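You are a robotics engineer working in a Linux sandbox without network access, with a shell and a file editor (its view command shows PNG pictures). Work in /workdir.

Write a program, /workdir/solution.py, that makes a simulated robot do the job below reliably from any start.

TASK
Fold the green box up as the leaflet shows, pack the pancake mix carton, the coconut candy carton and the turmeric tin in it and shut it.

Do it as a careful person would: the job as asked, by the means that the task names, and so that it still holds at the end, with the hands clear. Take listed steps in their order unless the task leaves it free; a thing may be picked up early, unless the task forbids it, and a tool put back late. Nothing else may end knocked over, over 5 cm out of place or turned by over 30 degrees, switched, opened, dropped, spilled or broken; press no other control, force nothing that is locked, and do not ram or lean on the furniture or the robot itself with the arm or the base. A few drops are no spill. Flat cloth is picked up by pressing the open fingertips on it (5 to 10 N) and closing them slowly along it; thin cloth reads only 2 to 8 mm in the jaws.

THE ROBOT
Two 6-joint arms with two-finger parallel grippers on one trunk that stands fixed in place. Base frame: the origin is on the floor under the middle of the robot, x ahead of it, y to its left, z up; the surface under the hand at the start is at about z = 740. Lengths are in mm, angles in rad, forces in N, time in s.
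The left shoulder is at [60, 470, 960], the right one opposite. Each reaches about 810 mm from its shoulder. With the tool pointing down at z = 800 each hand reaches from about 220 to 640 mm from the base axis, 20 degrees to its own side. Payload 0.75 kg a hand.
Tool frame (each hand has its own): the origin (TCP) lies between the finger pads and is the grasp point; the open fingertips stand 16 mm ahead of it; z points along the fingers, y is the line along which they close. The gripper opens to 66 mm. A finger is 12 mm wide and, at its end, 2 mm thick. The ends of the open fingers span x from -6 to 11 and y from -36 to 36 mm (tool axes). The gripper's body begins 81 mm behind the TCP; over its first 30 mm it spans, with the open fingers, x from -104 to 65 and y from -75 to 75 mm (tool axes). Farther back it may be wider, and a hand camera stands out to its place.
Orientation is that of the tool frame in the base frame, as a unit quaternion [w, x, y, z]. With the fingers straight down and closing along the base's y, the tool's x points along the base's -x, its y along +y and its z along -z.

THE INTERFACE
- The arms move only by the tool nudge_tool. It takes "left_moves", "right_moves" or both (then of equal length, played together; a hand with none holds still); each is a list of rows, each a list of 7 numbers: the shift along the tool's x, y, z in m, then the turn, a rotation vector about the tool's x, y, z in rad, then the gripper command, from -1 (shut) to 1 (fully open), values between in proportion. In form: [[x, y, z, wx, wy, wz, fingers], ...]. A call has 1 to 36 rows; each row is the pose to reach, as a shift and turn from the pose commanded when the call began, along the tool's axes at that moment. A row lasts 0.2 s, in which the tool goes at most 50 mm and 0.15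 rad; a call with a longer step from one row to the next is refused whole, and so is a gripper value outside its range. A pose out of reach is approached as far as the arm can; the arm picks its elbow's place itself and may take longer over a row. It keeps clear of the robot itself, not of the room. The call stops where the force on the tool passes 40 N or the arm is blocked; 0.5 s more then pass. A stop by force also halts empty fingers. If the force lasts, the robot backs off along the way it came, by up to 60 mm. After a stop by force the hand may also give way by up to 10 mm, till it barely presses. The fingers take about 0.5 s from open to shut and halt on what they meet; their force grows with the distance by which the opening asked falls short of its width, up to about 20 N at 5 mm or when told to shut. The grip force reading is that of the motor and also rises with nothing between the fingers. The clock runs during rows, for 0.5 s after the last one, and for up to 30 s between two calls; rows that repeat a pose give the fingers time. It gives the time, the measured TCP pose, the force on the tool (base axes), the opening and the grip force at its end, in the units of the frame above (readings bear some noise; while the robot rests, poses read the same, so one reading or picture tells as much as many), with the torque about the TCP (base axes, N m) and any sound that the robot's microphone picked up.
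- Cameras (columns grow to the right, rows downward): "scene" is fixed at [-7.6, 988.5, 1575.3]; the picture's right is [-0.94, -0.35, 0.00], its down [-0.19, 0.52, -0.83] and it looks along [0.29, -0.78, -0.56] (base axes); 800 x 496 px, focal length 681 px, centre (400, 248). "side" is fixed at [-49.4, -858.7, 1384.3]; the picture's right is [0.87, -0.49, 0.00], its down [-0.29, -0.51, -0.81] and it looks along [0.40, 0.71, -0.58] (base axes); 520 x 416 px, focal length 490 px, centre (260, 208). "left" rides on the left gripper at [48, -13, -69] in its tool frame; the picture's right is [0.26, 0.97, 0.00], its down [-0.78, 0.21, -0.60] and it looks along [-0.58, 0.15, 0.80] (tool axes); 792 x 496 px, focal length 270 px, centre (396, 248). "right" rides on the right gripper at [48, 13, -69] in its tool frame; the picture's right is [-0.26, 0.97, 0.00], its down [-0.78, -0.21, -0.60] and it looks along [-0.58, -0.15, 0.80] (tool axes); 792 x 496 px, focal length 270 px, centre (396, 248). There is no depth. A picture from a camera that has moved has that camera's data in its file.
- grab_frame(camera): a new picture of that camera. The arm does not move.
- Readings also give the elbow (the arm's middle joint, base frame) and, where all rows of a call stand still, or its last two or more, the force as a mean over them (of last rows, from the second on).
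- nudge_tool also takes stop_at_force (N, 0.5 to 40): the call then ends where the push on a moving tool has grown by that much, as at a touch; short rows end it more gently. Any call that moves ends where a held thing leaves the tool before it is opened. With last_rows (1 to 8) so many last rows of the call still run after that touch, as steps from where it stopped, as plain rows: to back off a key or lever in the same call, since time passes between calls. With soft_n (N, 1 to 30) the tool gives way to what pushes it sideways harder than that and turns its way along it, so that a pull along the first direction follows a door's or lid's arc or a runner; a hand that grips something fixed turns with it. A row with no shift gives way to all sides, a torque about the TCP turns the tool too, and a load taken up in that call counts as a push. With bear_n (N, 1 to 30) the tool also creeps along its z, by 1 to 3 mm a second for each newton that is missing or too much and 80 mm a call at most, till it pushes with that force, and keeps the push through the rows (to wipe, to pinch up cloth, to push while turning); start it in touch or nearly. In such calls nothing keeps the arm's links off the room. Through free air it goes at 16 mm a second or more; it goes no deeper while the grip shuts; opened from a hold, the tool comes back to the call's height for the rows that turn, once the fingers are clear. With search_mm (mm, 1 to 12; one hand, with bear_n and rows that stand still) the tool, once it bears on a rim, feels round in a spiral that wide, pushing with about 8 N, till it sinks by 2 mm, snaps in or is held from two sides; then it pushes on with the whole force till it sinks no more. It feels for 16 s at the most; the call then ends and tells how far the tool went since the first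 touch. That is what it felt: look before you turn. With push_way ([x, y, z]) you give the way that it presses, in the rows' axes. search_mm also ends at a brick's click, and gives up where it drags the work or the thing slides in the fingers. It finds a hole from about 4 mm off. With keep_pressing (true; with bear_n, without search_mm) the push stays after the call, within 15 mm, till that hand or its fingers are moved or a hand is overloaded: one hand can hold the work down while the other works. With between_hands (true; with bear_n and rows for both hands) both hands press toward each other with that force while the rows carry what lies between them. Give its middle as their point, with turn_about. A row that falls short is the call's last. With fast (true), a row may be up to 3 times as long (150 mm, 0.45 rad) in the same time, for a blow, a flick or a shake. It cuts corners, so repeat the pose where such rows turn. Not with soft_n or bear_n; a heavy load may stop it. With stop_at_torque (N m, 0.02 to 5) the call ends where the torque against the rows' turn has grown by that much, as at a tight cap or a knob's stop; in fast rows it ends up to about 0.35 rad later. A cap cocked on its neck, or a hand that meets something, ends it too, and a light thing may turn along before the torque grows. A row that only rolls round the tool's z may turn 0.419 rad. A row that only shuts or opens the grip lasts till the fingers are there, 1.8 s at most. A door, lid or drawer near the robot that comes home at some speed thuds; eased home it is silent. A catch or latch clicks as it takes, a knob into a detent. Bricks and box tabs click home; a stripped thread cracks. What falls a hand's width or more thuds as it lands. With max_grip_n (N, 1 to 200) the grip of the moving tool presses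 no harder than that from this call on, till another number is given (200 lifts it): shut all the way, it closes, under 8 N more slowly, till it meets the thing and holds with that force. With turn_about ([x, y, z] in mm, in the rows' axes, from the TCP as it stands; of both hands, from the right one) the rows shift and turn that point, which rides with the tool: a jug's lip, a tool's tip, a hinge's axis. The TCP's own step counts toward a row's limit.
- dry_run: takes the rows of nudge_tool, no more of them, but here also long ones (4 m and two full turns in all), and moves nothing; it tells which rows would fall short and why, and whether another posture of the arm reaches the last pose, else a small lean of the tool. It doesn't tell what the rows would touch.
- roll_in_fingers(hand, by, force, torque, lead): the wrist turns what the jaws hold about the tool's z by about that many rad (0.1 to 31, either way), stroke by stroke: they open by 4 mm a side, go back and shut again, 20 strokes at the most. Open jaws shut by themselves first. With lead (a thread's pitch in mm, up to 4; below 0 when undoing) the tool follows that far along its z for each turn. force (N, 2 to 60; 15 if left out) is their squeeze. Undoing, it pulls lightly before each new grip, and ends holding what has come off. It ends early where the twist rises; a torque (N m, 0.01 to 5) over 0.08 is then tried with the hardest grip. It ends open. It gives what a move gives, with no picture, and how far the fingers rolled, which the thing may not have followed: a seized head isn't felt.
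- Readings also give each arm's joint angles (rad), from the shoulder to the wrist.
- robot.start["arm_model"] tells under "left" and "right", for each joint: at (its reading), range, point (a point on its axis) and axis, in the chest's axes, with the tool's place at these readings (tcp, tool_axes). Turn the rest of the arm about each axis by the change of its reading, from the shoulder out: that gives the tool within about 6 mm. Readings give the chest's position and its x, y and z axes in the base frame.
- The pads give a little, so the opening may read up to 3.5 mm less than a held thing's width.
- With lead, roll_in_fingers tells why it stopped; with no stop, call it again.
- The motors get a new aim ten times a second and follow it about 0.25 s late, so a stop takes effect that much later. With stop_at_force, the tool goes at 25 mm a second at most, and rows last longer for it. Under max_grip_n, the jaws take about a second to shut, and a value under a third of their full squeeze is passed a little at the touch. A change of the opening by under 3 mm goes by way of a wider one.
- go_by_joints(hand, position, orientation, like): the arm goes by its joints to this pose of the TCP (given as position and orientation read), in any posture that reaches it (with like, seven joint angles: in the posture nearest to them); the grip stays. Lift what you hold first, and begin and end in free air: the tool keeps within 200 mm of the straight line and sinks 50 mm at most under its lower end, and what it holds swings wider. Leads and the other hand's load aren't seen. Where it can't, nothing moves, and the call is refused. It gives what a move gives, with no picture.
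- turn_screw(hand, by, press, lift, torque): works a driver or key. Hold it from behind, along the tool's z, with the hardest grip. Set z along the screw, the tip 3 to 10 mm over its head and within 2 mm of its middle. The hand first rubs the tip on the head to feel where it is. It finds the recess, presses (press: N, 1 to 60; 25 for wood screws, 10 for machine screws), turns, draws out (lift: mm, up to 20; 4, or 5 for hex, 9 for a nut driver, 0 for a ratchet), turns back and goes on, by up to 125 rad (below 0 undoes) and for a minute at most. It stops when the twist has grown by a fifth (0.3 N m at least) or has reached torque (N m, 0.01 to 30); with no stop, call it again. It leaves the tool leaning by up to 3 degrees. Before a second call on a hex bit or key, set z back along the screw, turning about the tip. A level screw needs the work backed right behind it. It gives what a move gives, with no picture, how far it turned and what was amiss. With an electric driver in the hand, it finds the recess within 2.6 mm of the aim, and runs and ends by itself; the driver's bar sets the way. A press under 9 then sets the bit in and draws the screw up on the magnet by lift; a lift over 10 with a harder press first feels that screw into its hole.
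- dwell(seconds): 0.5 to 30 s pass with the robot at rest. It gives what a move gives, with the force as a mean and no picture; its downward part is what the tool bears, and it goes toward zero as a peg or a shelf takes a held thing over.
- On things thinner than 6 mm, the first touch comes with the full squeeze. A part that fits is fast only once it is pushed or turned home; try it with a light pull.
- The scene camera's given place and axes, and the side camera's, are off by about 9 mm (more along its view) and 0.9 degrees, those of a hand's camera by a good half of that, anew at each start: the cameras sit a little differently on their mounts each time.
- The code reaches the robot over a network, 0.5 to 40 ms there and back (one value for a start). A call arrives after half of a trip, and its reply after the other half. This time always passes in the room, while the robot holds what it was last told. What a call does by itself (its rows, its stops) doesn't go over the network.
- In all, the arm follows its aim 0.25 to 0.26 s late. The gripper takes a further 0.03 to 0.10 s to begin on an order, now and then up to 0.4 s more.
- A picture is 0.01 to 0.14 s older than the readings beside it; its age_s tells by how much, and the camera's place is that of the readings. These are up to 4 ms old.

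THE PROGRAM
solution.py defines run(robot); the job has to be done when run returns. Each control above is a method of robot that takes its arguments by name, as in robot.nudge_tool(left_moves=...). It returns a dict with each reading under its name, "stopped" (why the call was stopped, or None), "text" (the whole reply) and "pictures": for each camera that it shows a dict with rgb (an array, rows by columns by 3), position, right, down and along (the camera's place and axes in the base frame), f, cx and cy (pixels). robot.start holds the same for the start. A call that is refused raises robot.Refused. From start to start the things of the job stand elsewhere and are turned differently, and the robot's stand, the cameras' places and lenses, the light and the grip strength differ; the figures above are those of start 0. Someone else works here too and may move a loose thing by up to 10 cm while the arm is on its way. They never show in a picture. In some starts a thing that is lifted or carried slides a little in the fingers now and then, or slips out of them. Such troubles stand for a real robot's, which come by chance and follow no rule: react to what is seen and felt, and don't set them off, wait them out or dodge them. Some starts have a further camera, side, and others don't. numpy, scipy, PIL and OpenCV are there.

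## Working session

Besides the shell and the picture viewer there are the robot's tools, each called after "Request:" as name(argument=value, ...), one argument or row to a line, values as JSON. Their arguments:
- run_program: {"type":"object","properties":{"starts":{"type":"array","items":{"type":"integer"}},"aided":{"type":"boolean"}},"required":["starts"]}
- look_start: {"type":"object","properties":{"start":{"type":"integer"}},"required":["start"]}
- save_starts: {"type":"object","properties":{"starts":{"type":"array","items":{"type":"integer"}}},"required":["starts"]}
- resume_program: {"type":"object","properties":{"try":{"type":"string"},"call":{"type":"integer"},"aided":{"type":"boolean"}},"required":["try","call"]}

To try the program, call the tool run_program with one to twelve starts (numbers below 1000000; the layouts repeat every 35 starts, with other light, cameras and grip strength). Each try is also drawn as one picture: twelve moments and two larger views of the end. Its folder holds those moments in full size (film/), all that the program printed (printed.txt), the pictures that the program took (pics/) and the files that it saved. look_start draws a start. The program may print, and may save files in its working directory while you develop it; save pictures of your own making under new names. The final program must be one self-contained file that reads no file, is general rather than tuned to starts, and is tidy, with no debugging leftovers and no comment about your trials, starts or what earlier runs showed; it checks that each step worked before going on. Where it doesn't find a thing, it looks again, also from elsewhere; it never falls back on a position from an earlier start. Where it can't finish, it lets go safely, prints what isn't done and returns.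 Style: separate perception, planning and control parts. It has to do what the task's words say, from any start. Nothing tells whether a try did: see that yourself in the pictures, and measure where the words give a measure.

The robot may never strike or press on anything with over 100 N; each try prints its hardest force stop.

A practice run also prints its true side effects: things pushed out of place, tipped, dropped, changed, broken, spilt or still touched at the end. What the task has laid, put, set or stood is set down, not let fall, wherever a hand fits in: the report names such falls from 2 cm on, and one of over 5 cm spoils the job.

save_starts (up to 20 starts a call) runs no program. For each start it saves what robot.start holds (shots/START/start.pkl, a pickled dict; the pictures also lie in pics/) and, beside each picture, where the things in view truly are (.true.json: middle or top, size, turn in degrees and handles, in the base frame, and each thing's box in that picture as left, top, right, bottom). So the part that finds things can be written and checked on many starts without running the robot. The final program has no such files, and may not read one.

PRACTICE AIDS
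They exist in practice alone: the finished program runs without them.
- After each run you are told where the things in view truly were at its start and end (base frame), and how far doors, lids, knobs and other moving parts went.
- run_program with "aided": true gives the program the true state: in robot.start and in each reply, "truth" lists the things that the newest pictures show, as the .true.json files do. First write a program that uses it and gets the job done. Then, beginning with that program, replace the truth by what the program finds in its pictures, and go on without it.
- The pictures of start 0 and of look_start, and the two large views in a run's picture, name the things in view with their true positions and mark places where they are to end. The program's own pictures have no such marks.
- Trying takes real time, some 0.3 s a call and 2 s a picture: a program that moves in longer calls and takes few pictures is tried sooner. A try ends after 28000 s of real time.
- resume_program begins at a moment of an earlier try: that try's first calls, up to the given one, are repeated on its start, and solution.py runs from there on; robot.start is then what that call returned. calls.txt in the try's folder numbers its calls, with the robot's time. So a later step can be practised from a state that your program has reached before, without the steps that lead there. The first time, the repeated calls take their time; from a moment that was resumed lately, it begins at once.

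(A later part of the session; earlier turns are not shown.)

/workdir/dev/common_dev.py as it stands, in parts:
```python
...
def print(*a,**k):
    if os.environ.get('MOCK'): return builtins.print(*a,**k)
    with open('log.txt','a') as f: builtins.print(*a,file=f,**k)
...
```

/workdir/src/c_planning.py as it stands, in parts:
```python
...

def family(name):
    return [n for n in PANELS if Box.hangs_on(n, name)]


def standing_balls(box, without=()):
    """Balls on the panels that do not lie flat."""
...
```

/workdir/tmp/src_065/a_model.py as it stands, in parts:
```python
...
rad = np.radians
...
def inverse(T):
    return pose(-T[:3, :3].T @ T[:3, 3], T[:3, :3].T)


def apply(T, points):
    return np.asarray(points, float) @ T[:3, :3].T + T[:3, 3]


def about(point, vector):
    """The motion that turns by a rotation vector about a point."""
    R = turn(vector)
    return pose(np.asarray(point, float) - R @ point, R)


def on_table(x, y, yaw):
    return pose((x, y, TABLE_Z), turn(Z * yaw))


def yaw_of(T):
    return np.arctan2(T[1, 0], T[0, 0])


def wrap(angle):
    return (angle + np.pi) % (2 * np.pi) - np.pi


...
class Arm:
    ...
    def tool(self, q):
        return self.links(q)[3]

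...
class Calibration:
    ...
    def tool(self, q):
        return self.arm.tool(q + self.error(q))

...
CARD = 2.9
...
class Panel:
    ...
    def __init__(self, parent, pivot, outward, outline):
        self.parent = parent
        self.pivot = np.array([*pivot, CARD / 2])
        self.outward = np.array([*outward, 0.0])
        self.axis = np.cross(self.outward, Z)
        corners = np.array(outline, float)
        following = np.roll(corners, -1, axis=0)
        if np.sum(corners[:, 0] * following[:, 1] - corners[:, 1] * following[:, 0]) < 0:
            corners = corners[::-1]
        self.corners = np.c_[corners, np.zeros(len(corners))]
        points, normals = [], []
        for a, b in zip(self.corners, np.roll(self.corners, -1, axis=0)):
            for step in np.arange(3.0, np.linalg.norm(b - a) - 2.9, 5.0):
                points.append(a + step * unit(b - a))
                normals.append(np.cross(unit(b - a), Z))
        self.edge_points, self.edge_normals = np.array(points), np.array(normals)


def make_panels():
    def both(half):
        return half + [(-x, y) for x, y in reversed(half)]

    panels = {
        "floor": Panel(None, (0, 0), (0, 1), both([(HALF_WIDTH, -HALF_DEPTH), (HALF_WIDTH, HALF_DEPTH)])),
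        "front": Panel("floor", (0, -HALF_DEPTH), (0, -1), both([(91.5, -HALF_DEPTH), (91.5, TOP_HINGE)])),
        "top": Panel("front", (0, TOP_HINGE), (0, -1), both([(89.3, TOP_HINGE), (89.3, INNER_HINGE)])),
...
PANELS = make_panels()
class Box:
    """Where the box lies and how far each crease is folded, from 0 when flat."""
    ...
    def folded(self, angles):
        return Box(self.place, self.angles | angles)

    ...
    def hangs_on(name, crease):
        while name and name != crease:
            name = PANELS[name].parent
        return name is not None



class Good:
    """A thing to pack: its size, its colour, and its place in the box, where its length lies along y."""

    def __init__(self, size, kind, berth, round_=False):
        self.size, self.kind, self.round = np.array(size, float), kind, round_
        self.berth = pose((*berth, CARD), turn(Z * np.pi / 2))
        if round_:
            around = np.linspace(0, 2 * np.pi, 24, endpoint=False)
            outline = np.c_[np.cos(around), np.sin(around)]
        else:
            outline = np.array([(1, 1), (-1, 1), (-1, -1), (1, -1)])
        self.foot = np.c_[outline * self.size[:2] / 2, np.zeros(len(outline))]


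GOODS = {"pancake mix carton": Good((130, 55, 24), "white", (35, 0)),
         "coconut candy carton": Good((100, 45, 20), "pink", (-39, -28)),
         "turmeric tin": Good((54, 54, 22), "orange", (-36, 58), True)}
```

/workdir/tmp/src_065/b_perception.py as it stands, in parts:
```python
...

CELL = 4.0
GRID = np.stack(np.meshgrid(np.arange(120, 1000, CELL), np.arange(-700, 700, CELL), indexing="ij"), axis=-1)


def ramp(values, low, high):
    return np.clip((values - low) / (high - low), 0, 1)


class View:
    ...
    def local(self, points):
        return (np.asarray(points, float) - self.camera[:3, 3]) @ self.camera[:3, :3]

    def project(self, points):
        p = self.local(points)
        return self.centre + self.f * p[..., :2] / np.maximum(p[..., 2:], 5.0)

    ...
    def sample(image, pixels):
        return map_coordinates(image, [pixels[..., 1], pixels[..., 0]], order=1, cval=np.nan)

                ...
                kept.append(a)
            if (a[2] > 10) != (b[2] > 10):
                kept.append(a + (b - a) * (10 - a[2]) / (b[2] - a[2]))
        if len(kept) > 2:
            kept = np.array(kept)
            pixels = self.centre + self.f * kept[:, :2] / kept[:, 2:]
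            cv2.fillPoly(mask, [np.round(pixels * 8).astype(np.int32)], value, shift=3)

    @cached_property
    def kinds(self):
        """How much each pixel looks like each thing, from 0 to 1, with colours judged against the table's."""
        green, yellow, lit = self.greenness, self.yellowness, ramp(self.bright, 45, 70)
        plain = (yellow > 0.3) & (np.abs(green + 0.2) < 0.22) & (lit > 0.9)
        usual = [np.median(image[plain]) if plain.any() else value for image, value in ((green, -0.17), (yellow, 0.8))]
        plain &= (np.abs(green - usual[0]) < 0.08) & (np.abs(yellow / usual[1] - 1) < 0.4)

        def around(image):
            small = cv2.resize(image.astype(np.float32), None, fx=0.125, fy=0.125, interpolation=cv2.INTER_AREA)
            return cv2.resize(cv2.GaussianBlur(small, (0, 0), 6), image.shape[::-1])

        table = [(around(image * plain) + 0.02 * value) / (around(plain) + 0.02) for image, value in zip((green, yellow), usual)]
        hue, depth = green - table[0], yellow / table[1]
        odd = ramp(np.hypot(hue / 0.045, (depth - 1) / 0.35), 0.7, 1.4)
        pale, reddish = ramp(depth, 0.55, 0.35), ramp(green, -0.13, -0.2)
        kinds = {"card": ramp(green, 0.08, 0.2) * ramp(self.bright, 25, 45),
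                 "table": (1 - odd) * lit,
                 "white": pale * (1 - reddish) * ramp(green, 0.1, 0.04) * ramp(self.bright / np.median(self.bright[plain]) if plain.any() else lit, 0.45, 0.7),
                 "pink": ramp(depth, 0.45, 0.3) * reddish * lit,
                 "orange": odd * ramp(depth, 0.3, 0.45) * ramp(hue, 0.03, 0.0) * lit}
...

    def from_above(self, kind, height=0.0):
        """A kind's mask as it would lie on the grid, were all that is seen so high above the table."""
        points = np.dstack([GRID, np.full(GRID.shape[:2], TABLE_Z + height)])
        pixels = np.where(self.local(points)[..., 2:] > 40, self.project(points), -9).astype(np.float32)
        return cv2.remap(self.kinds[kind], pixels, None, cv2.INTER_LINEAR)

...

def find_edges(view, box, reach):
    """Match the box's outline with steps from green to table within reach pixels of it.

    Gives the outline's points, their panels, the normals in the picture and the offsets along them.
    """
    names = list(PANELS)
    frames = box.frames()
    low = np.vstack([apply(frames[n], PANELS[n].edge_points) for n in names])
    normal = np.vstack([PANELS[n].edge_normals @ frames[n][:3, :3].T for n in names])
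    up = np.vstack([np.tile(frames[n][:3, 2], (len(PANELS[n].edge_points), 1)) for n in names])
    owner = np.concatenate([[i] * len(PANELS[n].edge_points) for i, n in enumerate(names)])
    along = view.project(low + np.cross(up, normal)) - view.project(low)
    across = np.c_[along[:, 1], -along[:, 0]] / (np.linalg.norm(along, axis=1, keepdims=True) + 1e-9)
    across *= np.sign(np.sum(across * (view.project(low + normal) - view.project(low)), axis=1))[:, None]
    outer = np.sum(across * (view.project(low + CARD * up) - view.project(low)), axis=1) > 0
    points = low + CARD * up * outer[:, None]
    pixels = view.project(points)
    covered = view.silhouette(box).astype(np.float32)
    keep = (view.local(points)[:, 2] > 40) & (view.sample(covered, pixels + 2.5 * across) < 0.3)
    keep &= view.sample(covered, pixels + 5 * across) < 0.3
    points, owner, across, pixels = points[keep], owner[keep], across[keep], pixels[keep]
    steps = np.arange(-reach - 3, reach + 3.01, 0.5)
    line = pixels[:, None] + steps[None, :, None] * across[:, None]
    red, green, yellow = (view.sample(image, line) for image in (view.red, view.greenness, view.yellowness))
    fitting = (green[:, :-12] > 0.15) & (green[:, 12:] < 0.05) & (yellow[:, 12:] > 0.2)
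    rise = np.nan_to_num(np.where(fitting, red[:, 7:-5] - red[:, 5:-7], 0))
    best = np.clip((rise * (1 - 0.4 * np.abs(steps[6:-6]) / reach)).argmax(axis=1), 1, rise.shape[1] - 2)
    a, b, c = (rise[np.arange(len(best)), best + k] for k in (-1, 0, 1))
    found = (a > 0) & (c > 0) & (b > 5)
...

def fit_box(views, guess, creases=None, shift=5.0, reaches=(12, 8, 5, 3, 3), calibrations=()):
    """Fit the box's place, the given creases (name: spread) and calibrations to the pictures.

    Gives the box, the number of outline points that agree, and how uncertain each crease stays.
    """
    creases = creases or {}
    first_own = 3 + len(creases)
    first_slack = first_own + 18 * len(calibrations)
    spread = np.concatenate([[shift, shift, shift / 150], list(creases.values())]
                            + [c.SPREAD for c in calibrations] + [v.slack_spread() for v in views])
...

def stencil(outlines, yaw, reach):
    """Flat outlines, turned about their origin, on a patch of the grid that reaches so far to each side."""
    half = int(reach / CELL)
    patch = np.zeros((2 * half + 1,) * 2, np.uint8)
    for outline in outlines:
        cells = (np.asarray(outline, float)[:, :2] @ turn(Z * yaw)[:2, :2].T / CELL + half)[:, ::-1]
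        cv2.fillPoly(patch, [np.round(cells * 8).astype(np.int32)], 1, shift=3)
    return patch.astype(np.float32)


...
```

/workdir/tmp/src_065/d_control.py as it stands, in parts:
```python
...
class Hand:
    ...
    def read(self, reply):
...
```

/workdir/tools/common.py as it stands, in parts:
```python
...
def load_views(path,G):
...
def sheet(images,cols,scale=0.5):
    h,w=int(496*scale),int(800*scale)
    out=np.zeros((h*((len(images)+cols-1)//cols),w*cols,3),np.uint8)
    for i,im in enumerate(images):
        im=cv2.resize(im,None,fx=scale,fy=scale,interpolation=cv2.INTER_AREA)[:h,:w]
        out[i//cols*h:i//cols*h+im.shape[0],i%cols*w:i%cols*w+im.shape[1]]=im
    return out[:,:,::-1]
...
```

```bash
cd /workdir; cat tools/t21.py; cat > tools/t23.py <<'E'
import sys,glob,pickle,numpy as np
for run in sys.argv[1:]:
    print(run)
    for f in sorted(glob.glob(f'/workdir/runs/{run}/k*_loc.pkl')):
        e=pickle.load(open(f,'rb'))['extra']; b=e['before']
        ch={''.join(w[0] for w in n.split()) if ' ' in n else n:(round(np.degrees(b[1][n])),round(np.degrees(a))) for n,a in e['angles'].items() if abs(a-b[1][n])>.03}
        print(' ',f[-11:-8],'t%.0f'%e['t'],'d%.0f'%np.linalg.norm(e['place'][:2,3]-b[0][:2,3]),'w',np.round(e['widths']),' '.join(f'{k}:{a}>{c}' for k,(a,c) in ch.items()))
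E
python3 tools/t23.py 066_start12; ls runs | grep -E "^06[0-6]"; for r in runs/066*; do echo $r $(ls $r/k*_loc.pkl 2>/dev/null| wc -l); done
```

```text
import sys,os,glob,pickle; sys.path[:0]=['/workdir','/workdir/tools']; os.environ['MOCK']='1'
import numpy as np, cv2, solution as S, common
ims=[]
for a in sys.argv[2:]:
    V,_,e=common.load_views(glob.glob('/workdir/runs/%s/k%03d_*.pkl'%(sys.argv[1],int(a)))[0],vars(S))
    print(a,S.short(S.Box(e['place'],e['angles'])))
    ims.append(np.hstack([cv2.resize(v.rgb[:,:,::-1],(600,376),interpolation=cv2.INTER_AREA) for v in V[:3]]))
cv2.imwrite('/workdir/tmp/v.png',np.vstack(ims))
066_start12
  001 t71 d77 w [0. 0.] 
  002 t86 d7 w [0. 0.] 
  003 t96 d3 w [0. 0.] 
  004 t113 d0 w [ 0. 66.] 
  005 t134 d10 w [ 0. 66.] fbe:0>16
  006 t157 d7 w [ 0. 66.] fs:0>9 fbe:16>21
  007 t169 d7 w [ 0. 12.] fs:9>76
  008 t208 d1 w [ 0. 24.] fs:76>89 ffe:0>-20 fbe:21>-16
  009 t232 d11 w [0. 0.] 
  010 t249 d1 w [66.  0.] 
  011 t280 d5 w [66.  0.] nfe:0>13
  012 t308 d0 w [66.  0.] ns:0>21 nfe:13>33
  013 t320 d1 w [2. 0.] ns:21>81
  014 t348 d0 w [24.  0.] ns:81>91 nfe:33>-20 nbe:0>-29
  015 t368 d10 w [0. 0.] 
  016 t377 d0 w [66.  0.] 
  017 t406 d1 w [24.  0.] ns:91>88 nfe:-20>86
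  018 t435 d1 w [24.  0.] ffe:-20>88
  019 t445 d0 w [ 0. 66.] 
  020 t476 d1 w [ 0. 24.] nbe:-29>90
  021 t507 d1 w [ 0. 24.] fbe:-16>90
  022 t518 d0 w [66.  0.] 
  023 t546 d2 w [66.  0.] top:1>11 inner:0>3
  024 t556 d1 w [2. 0.] front:0>29 top:11>35 inner:3>15
  025 t562 d0 w [40.  0.] front:29>24 top:35>15 inner:15>5
  026 t605 d1 w [0. 0.] front:24>90 top:15>90 inner:5>89 nfe:86>90 ffe:87>90
  027 t621 d149 w [34. 66.] 
  028 t630 d0 w [ 0. 66.] 
  029 t652 d0 w [ 0. 66.] 
  030 t672 d1 w [ 0. 66.] 
  031 t692 d2 w [ 0. 66.] 
  032 t715 d1 w [ 0. 66.] lid:1>5
  033 t737 d0 w [ 0. 66.] lid:5>35
  034 t752 d179 w [ 0. 66.] back:0>-3 lid:0>7
  035 t757 d13 w [ 9. 66.] lid:7>12
  036 t760 d0 w [19. 66.] back:0>-2 lid:0>12
  037 t764 d0 w [29. 66.] back:0>-2 lid:0>12
060_start11
060_start13
060_start25
060_start30
060_start5
060_start9
061_start25
062_start25
063_start25
064_start25
065_start12
066_start0
066_start11
066_start12
066_start13
066_start20
066_start25
066_start3
066_start7
runs/066_start0 11
runs/066_start11 0
runs/066_start12 37
runs/066_start13 33
runs/066_start20 3
runs/066_start25 52
runs/066_start3 61
runs/066_start7 38
```

```bash
cd /workdir; python3 tools/t21.py 066_start12 5 6 7 8 && cp tmp/v.png tmp/v1.png; python3 tools/t21.py 066_start12 23 24 25 32 && cp tmp/v.png tmp/v2.png
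```

```text
5 fbe=16
6 fs=9 fbe=21
7 fs=76 fbe=21
8 fs=89 ffe=-20 fbe=-16
23 top=11 inner=3 ns=89 nfe=86 nbe=90 fs=90 ffe=87 fbe=90
24 front=29 top=35 inner=15 ns=89 nfe=86 nbe=90 fs=90 ffe=87 fbe=90
25 front=24 top=15 inner=5 ns=89 nfe=86 nbe=90 fs=90 ffe=87 fbe=89
32 front=90 top=90 inner=90 lid=5 ns=89 nfe=90 nbe=90 fs=89 ffe=90 fbe=89
```

View /workdir/tmp/v1.png

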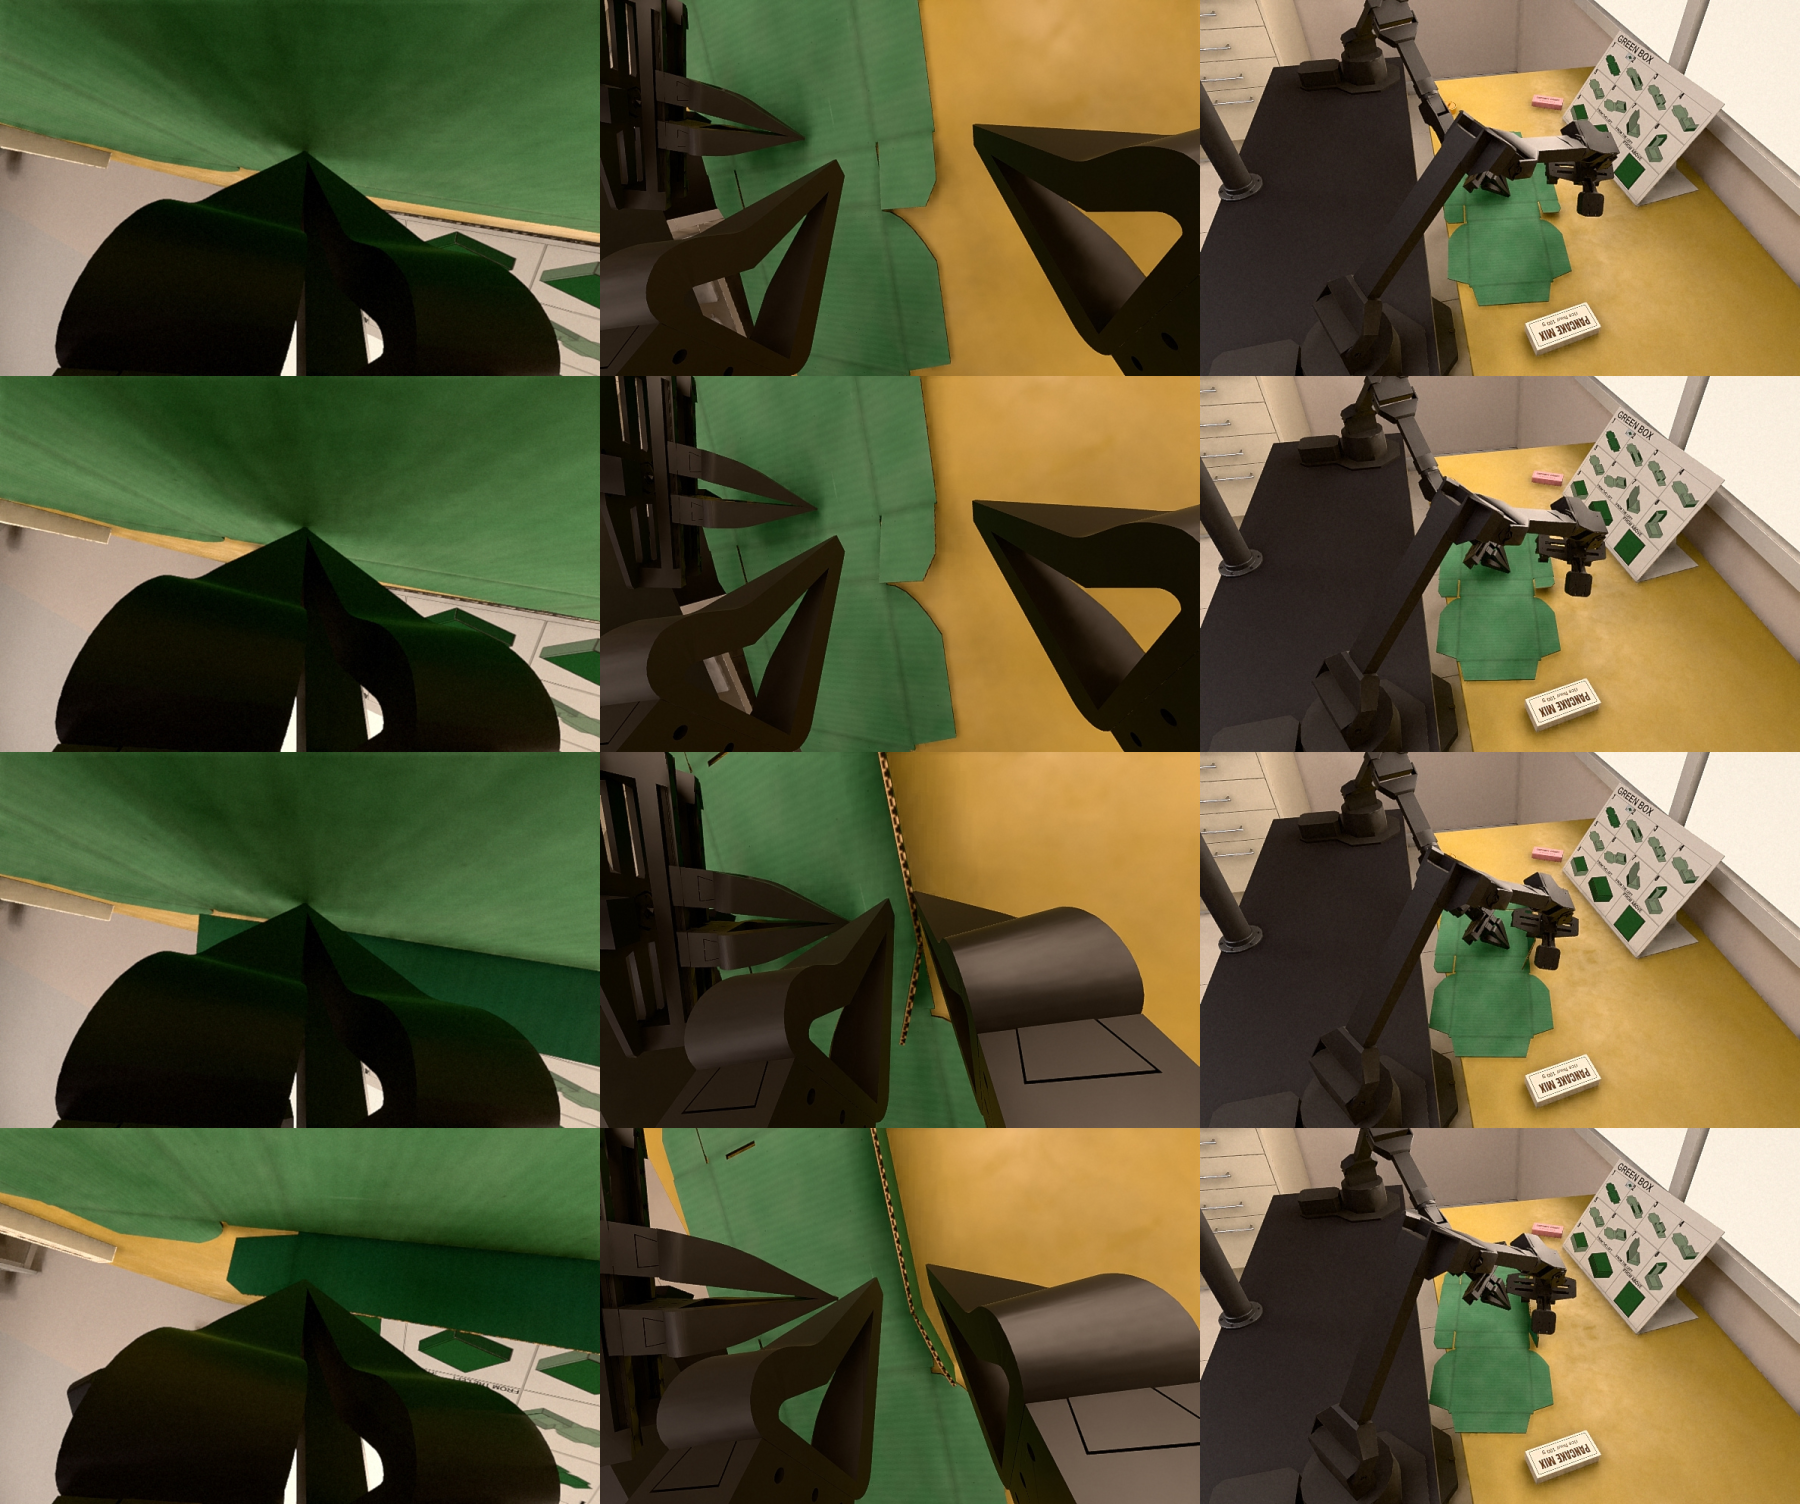

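View /workdir/tmp/v2.png

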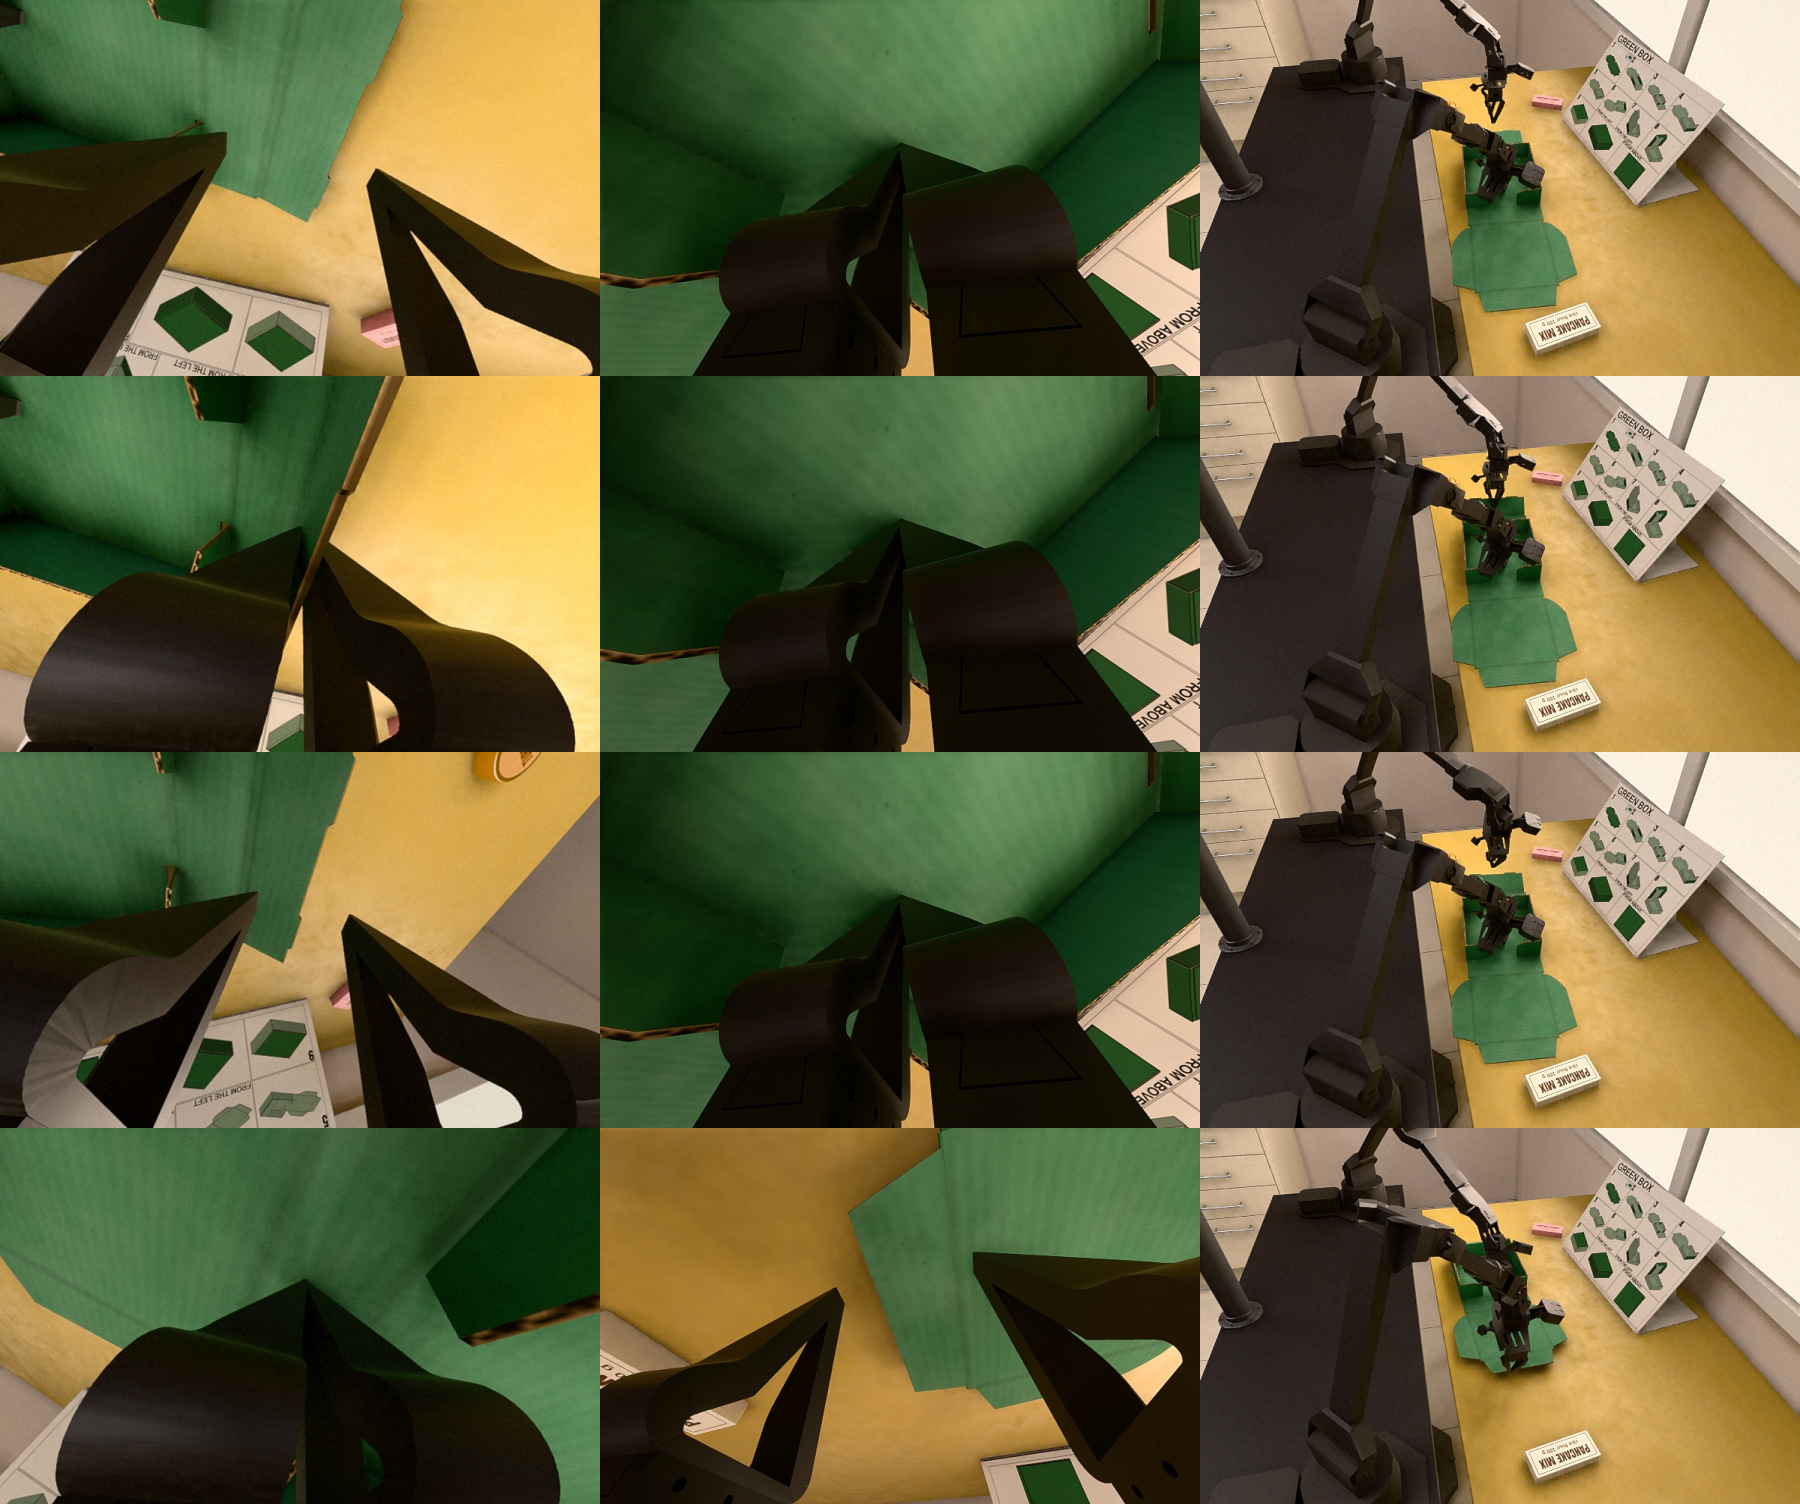

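```bash
cd /workdir
python3 - <<'E'
import re
p='/workdir/src/a_model.py'; s=open(p).read()
s=s.replace('''        self.edge_points, self.edge_normals = np.array(points), np.array(normals)
''','''        self.edge_points, self.edge_normals = np.array(points), np.array(normals)
        grid = np.array(list(product(*(np.arange(c.min() + 3.3, c.max(), 7.0) for c in corners.T), [CARD / 2])))
        self.face_points = grid[self.holds(grid)]

    def holds(self, points):
        """Which points of the flat blank's frame lie on this panel, by the hull of its outline."""
        hull = cv2.convexHull(self.corners[:, :2].astype(np.float32))[:, 0]
        outward = (np.roll(hull, -1, axis=0) - hull)[:, ::-1] * (1, -1)
        return np.all(points[..., :2] @ outward.T <= np.sum(hull * outward, axis=1), axis=-1)
''')
s=s.replace('''        return name is not None



class Good''','''        return name is not None


def family(name):
    return [n for n in PANELS if Box.hangs_on(n, name)]


def cut_edge(name):
    """The points of a panel's outline where the card ends, and their normals."""
    panel = PANELS[name]
    beyond = panel.edge_points + 1.5 * panel.edge_normals
    joined = [n for n in PANELS if n == panel.parent or PANELS[n].parent == name]
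    free = ~np.any([PANELS[n].holds(beyond) for n in joined], axis=0)
    return panel.edge_points[free], panel.edge_normals[free]


CUT_EDGES = {name: cut_edge(name) for name in PANELS}


class Good''')
open(p,'w').write(s)
p='/workdir/src/c_planning.py'; s=open(p).read()
s=s.replace('''def family(name):
    return [n for n in PANELS if Box.hangs_on(n, name)]


''','')
open(p,'w').write(s)
p='/workdir/src/b_perception.py'; s=open(p).read()
s=s.replace('''def find_edges(view, box, reach):''','''def find_edges(view, box, reach, ignored=()):''')
s=s.replace('''    names = list(PANELS)
    frames = box.frames()
    low =''','''    names = list(PANELS)
    frames = box.frames()
    low =''')
s=s.replace('''    keep &= view.sample(covered, pixels + 5 * across) < 0.3
''','''    keep &= (view.sample(covered, pixels + 5 * across) < 0.3) & ~np.isin(names, ignored)[owner]
''')
s=s.replace("calibrations=()):\n    \"\"\"Fit the box's place","calibrations=(), ignored=()):\n    \"\"\"Fit the box's place")
s=s.replace("find_edges(view, box, reach)\n","find_edges(view, box, reach, ignored)\n")
s=s.replace('''


def stencil(''','''

def crossings(view, points, frames):
    """Whether some panels, given with their frames, hide each point, and whether they lie behind it."""
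    hidden, backed = np.zeros((2, *points.shape[:-1]), bool)
    for name, frame in frames.items():
        eye, rays = apply(inverse(frame), view.camera[:3, 3]), (points - view.camera[:3, 3]) @ frame[:3, :3]
        share = (CARD / 2 - eye[2]) / (rays[..., 2] + 1e-9)
        hit = (share > 0) & PANELS[name].holds(eye + share[..., None] * rays)
        hidden |= hit & (share < 0.985)
        backed |= hit
    return hidden, backed


def crease_evidence(view, box, crease, names, angles, blur):
    """How well a picture bears out each of some angles of a crease, judged by the named panels that hang on it.

    Their faces should cover green that nothing else explains, and their cut edges lie on steps within blur mm.
    """
    frames, panel = box.frames(), PANELS[crease]
    still = {n: T for n, T in frames.items() if not Box.hangs_on(n, crease)}
    motions = np.array([frames[crease] @ about(panel.pivot, panel.axis * (a - box.angles[crease])) @ inverse(frames[crease]) for a in angles])
    eye, score = view.camera[:3, 3], np.zeros(len(angles))
    for name in names:
        T = motions @ frames[name]
        turned, up = T[:, :3, :3].transpose(0, 2, 1), T[:, None, :3, 2]
        face = PANELS[name].face_points @ turned + T[:, None, :3, 3]
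        rays, depth = face - eye, view.local(face)[..., 2]
        facing = np.abs(np.sum(rays * up, axis=2)) / np.linalg.norm(rays, axis=2)
        green = np.nan_to_num(view.sample(view.greens, view.project(face)))
        score += 49 * np.sum(green * facing * (depth > 40) * ~crossings(view, face, still)[1], axis=1)

        points, normals = CUT_EDGES[name]
        edge, normals = (points + Z * CARD / 2) @ turned + T[:, None, :3, 3], normals @ turned
        edge += up * CARD / 2 * np.sign(np.sum((eye - edge) * up, axis=2, keepdims=True))
        pixels, depth = view.project(edge), view.local(edge)[..., 2]
        along = view.project(edge + np.cross(up, normals)) - pixels
        length = np.linalg.norm(along, axis=2) + 1e-9
        across = along[..., ::-1] * (1, -1) / length[..., None]
        across *= np.sign(np.sum(across * (view.project(edge + normals) - pixels), axis=2, keepdims=True))
        scale = view.f / np.maximum(depth, 40)
        offsets = np.linspace(-1, 1, 7)[:, None, None]
        line = pixels + (offsets * (blur * scale + 0.7))[..., None] * across
        step = view.steps(line, across * (1 + 0.25 * scale[..., None])) * (1 - 0.5 * offsets**2)
        seen = (depth > 40) & ~crossings(view, edge, still)[0]
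        score += EDGE_WORTH * np.sum(step.max(axis=0) * np.minimum(length / scale, 1) * seen, axis=1)
    return score


def search_creases(views, box, creases):
    """The box with some creases, each given with the lowest and highest degrees, as the pictures show them."""
    def scores(box, crease, names, angles, blur):
        away = np.minimum(np.abs(angles - expected.angles[crease]) / rad(25), 1)
        return sum(crease_evidence(view, box, crease, names, angles, blur) for view in views) - PRIOR * away

    def search(box, pending):
        if not pending:
            return box
        crease, below = pending[0], [n for n in pending[1:] if Box.hangs_on(n, pending[0])]
        own = [n for n in family(crease) if not any(Box.hangs_on(n, b) for b in below)]
        angles = rad(np.arange(creases[crease][0], creases[crease][1] + 0.1, 1.0 if crease == "lid" else 2.5))
        score = scores(box, crease, own, angles, 2.5)
        peaks = [k for k in np.argsort(-score) if score[k] >= score[max(k - 2, 0):k + 3].max()][:3 if below else 1]
        options = [search(box.folded({crease: angles[k]}), below) for k in peaks]
        fine = rad(np.arange(-3, 3.1, 0.5))
        results = [scores(option, crease, family(crease), option.angles[crease] + fine, 1.5) for option in options]
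        option, result = max(zip(options, results), key=lambda pair: pair[1].max())
        angle = option.angles[crease] + np.average(fine, weights=np.exp((result - result.max()) / 60))
        return search(option.folded({crease: angle}), [n for n in pending[1:] if n not in below])

    expected = box
    return search(box, [name for name in PANELS if name in creases])


def track_box(views, guess, creases):
    """The box near a guess, of which the given creases may be anywhere within their ranges of degrees."""
    loose = [name for crease in creases for name in family(crease)]
    box, _, _ = fit_box(views, guess, shift=8, reaches=(26, 16, 9, 5, 3), ignored=loose)
    if creases:
        box = search_creases(views, box, creases)
        box, _, _ = fit_box(views, box, dict.fromkeys(creases, rad(2.5)), shift=4, reaches=(8, 5, 3))
    return box


def stencil(''',1)
s=s.replace('''    def from_above(self''','''    @cached_property
    def greens(self):
        """1 on the card, -1 on what is plainly behind it, and 0 on the arms."""
        return self.kinds["card"] - np.maximum(self.kinds["table"], self.kinds["white"])

    def steps(self, pixels, outward):
        """How plainly a face of the card ends at some pixels, against the table, a cut edge or another face."""
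        inner, outer = ([self.sample(image, pixels + s * outward) for image in (self.greenness, self.bright, self.yellowness)] for s in (-1, 1))
        step = ramp(np.abs(inner[0] - outer[0]) + 0.8 * np.abs(np.log(inner[1] / outer[1])), 0.06, 0.3)
        beyond = np.maximum(ramp(outer[0], 0.08, 0.2) * ramp(outer[1], 25, 45), ramp(outer[2], 0.2, 0.4) * ramp(outer[1], 40, 60))
        return np.nan_to_num(step * beyond * ramp(inner[0], 0.08, 0.2) * ramp(inner[1], 20, 35))

    def from_above(self''')
s=s.replace('''CELL = 4.0
''','''CELL = 4.0
EDGE_WORTH, PRIOR = 30.0, 120.0
''')
open(p,'w').write(s)
E
cat > tools/t24.py <<'E'
import sys,os,glob,pickle,time; sys.path[:0]=['/workdir','/workdir/tools']; os.environ['MOCK']='1'
import numpy as np, cv2, solution as S, common
cv2.setNumThreads(1)
RANGE={'side':(0,110),'ear':(-55,120),'front':(0,95),'top':(0,95),'inner':(0,110),'lid':(-3,60),'wing':(0,110),'flap':(-10,90),'back':(-5,95)}
rng=np.random.default_rng(0)
ab=lambda n:''.join(w[0] for w in n.split()) if ' ' in n else n
def case(f,verbose=True):
    V,cal,e=common.load_views(f,vars(S)); b=e['before']
    ch=[n for n,a in e['angles'].items() if abs(a-b[1][n])>.06]
    for n in list(ch):
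        if 'side' in n and e['angles'][n]<1.5 or 'ear' in n and e['angles'][n]<1 : 
            sd=n.split()[0]; ch+=[sd+' side',sd+' front ear',sd+' back ear']
        if n in('front','top','inner'): ch+=['front','top','inner']
    ch=[n for n in S.PANELS if n in ch]
    moved=np.linalg.norm(e['place'][:2,3]-b[0][:2,3])>12
    place=b[0] if not moved else S.on_table(*(e['place'][:2,3]+rng.normal(0,5,2)),S.yaw_of(e['place'])+rng.normal(0,.025))
    guess=S.Box(place,{n:(b[1][n] if n in ch else e['angles'][n]) for n in S.PANELS})
    pin=[V[k].camera is not None and V[k].calibration.tool(V[k].q)[2,3]<770 and e['widths'][k]<1 for k in (0,1)]
    views=[v for k,v in enumerate(V) if k>1 or not pin[k]]
    t=time.time(); box=S.track_box(views,guess,{n:RANGE[n.split()[-1]] for n in ch}); t=time.time()-t
    d=S.apply(S.inverse(e['place']),box.place[:3,3]); dy=np.degrees(S.wrap(S.yaw_of(box.place)-S.yaw_of(e['place'])))
    errs={n:np.degrees(box.angles[n]-e['angles'][n]) for n in ch}
    bad=max([abs(x) for x in errs.values()]+[0])>5 or np.abs(d[:2]).max()>3 or abs(dy)>1
    if verbose or bad: print('*' if bad else ' ',f.split('/')[-2][9:],f[-11:-8],'%.1fs'%t,len(views),np.round(d[:2],1),'%.1f'%dy,' '.join('%s %.0f:%+.0f'%(ab(n),np.degrees(e['angles'][n]),x) for n,x in errs.items()))
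    return views,box,e,d,dy,errs
if __name__=='__main__':
    for run in sys.argv[2:]:
        for f in sorted(glob.glob(f'/workdir/runs/{run}/k*_loc.pkl')): case(f,sys.argv[1]=='v')
E
tools/build.sh dev/common_dev.py dev/e29.py; python3 tools/t24.py v 066_start12
```

```text
  12 001 0.1s 3 [0.3 0.2] -0.2 
  12 002 0.1s 3 [ 0.6 -0.1] -0.7 
  12 003 0.1s 3 [-0.3 -0.2] -0.2 
  12 004 0.1s 2 [-0.7 -1.8] -0.1 
* 12 005 0.2s 2 [-0.6  0.3] 0.1 fs 0:+5 ffe 0:-55 fbe 16:-2
* 12 006 0.4s 2 [-3.2  0.5] -0.6 fs 9:-10 ffe 0:-55 fbe 21:+0
* 12 007 0.3s 2 [-2.5  0.8] -0.6 fs 76:+5 ffe 0:+100 fbe 21:+4
* 12 008 0.5s 3 [-1.4  1.3] -0.0 fs 89:+4 ffe -20:+118 fbe -16:+1
  12 009 0.1s 3 [-0.4 -0.3] 0.0 
  12 010 0.0s 2 [ 0.4 -0.6] -0.3 
* 12 011 0.2s 2 [ 2.5 -0.3] -0.3 ns -0:-2 nfe 13:-11 nbe 0:-2
  12 012 0.3s 2 [ 1.1 -0.1] -0.8 ns 21:+0 nfe 33:+2 nbe 0:-2
* 12 013 0.3s 2 [5.8 1.4] -0.0 ns 81:+7 nfe 33:+47 nbe 0:+1
* 12 014 0.3s 3 [-0.4  0.1] -0.1 ns 91:+5 nfe -20:-1 nbe -29:+1
  12 015 0.1s 3 [ 0.9 -0.1] -0.5 
* 12 016 0.1s 2 [3.4 1. ] -1.2 
  12 017 0.2s 2 [-1.1 -0.3] -0.6 nfe 86:+2
  12 018 0.2s 3 [1.4 0.9] -0.5 ffe 88:+2
  12 019 0.1s 2 [2.3 0.9] -0.0 
  12 020 0.2s 2 [ 0.7 -0.6] -0.3 nbe 90:-1
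  12 021 0.2s 3 [ 1.5 -0.8] -0.5 fbe 90:+0
  12 022 0.1s 2 [ 2.3 -0.3] -0.7 
* 12 023 0.4s 2 [ 2.3 -1.2] -1.0 front 0:-1 top 11:-11 inner 3:+13
* 12 024 0.2s 2 [5.  0.6] -1.2 front 29:-30 top 35:-25 inner 15:+62
* 12 025 0.2s 2 [ 3.4 -0.5] -0.9 front 24:-15 top 15:+17 inner 5:-5
* 12 026 0.6s 3 [ 0.2 -4.3] -0.8 front 90:+5 top 90:-11 inner 89:-12 nfe 90:+18
  12 027 0.1s 3 [0.9 0.7] -0.9 
  12 028 0.0s 2 [0.5 0.2] -0.9 
  12 029 0.1s 2 [-0.5 -0.6] 0.1 
  12 030 0.1s 2 [-1.  -0.2] -0.1 
  12 031 0.0s 2 [-1.   0.4] -0.2 
* 12 032 0.3s 2 [ 1.4 -4.5] -0.3 lid 5:-2
* 12 033 0.4s 3 [18.2 -5.8] -1.2 lid 35:-11
* 12 034 0.3s 2 [-2.8 -8.3] -3.1 lid 7:-14
* 12 035 0.4s 3 [ 6.8 -3.3] -3.1 lid 12:-16
* 12 036 0.4s 3 [ 3.8 -4.5] -2.5 lid 12:-16
* 12 037 0.4s 3 [ 2.3 -5.6] -1.9 lid 12:-15
```

```bash
cd /workdir; cat > tools/t25.py <<'E'
import sys; sys.path[:0]=['/workdir/tools']
from t24 import *
ims=[]
for a in sys.argv[1:]:
    run,k=a.split(':'); run=run if '_' in run else '066_start'+run
    views,box,e,*_=case('/workdir/runs/%s/k%03d_loc.pkl'%(run,int(k)))
    for v in views[:-1][-1:]:
        im=v.rgb.copy()
        for b,c in ((S.Box(e['place'],e['angles']),(0,80,255)),(box,(255,0,0))):
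            for n,T in b.frames().items():
                P=S.apply(T,S.CUT_EDGES[n][0]+S.Z*S.CARD/2)
                for u,w in v.project(P[v.local(P)[:,2]>20]):
                    if abs(u)<2000 and abs(w)<2000: cv2.circle(im,(int(round(u*8)),int(round(w*8))),11,c,-1,shift=3)
        ims.append(im)
cv2.imwrite('/workdir/tmp/v.png',common.sheet(ims,2,.85))
E
python3 tools/t25.py 12:6 12:11 12:13 12:8 12:23 12:24
```

```text
* 12 006 0.3s 2 [-3.2  0.5] -0.6 fs 9:-10 ffe 0:-55 fbe 21:+0
* 12 011 0.2s 2 [ 2.5 -0.3] -0.3 ns -0:-2 nfe 13:-11 nbe 0:-2
* 12 013 0.3s 2 [5.8 1.4] -0.0 ns 81:+7 nfe 33:+47 nbe 0:+1
* 12 008 0.4s 3 [-1.4  1.3] -0.0 fs 89:+4 ffe -20:+118 fbe -16:+1
* 12 023 0.4s 2 [ 2.3 -1.2] -1.0 front 0:-1 top 11:-11 inner 3:+13
* 12 024 0.2s 2 [5.  0.6] -1.2 front 29:-30 top 35:-25 inner 15:+62
```

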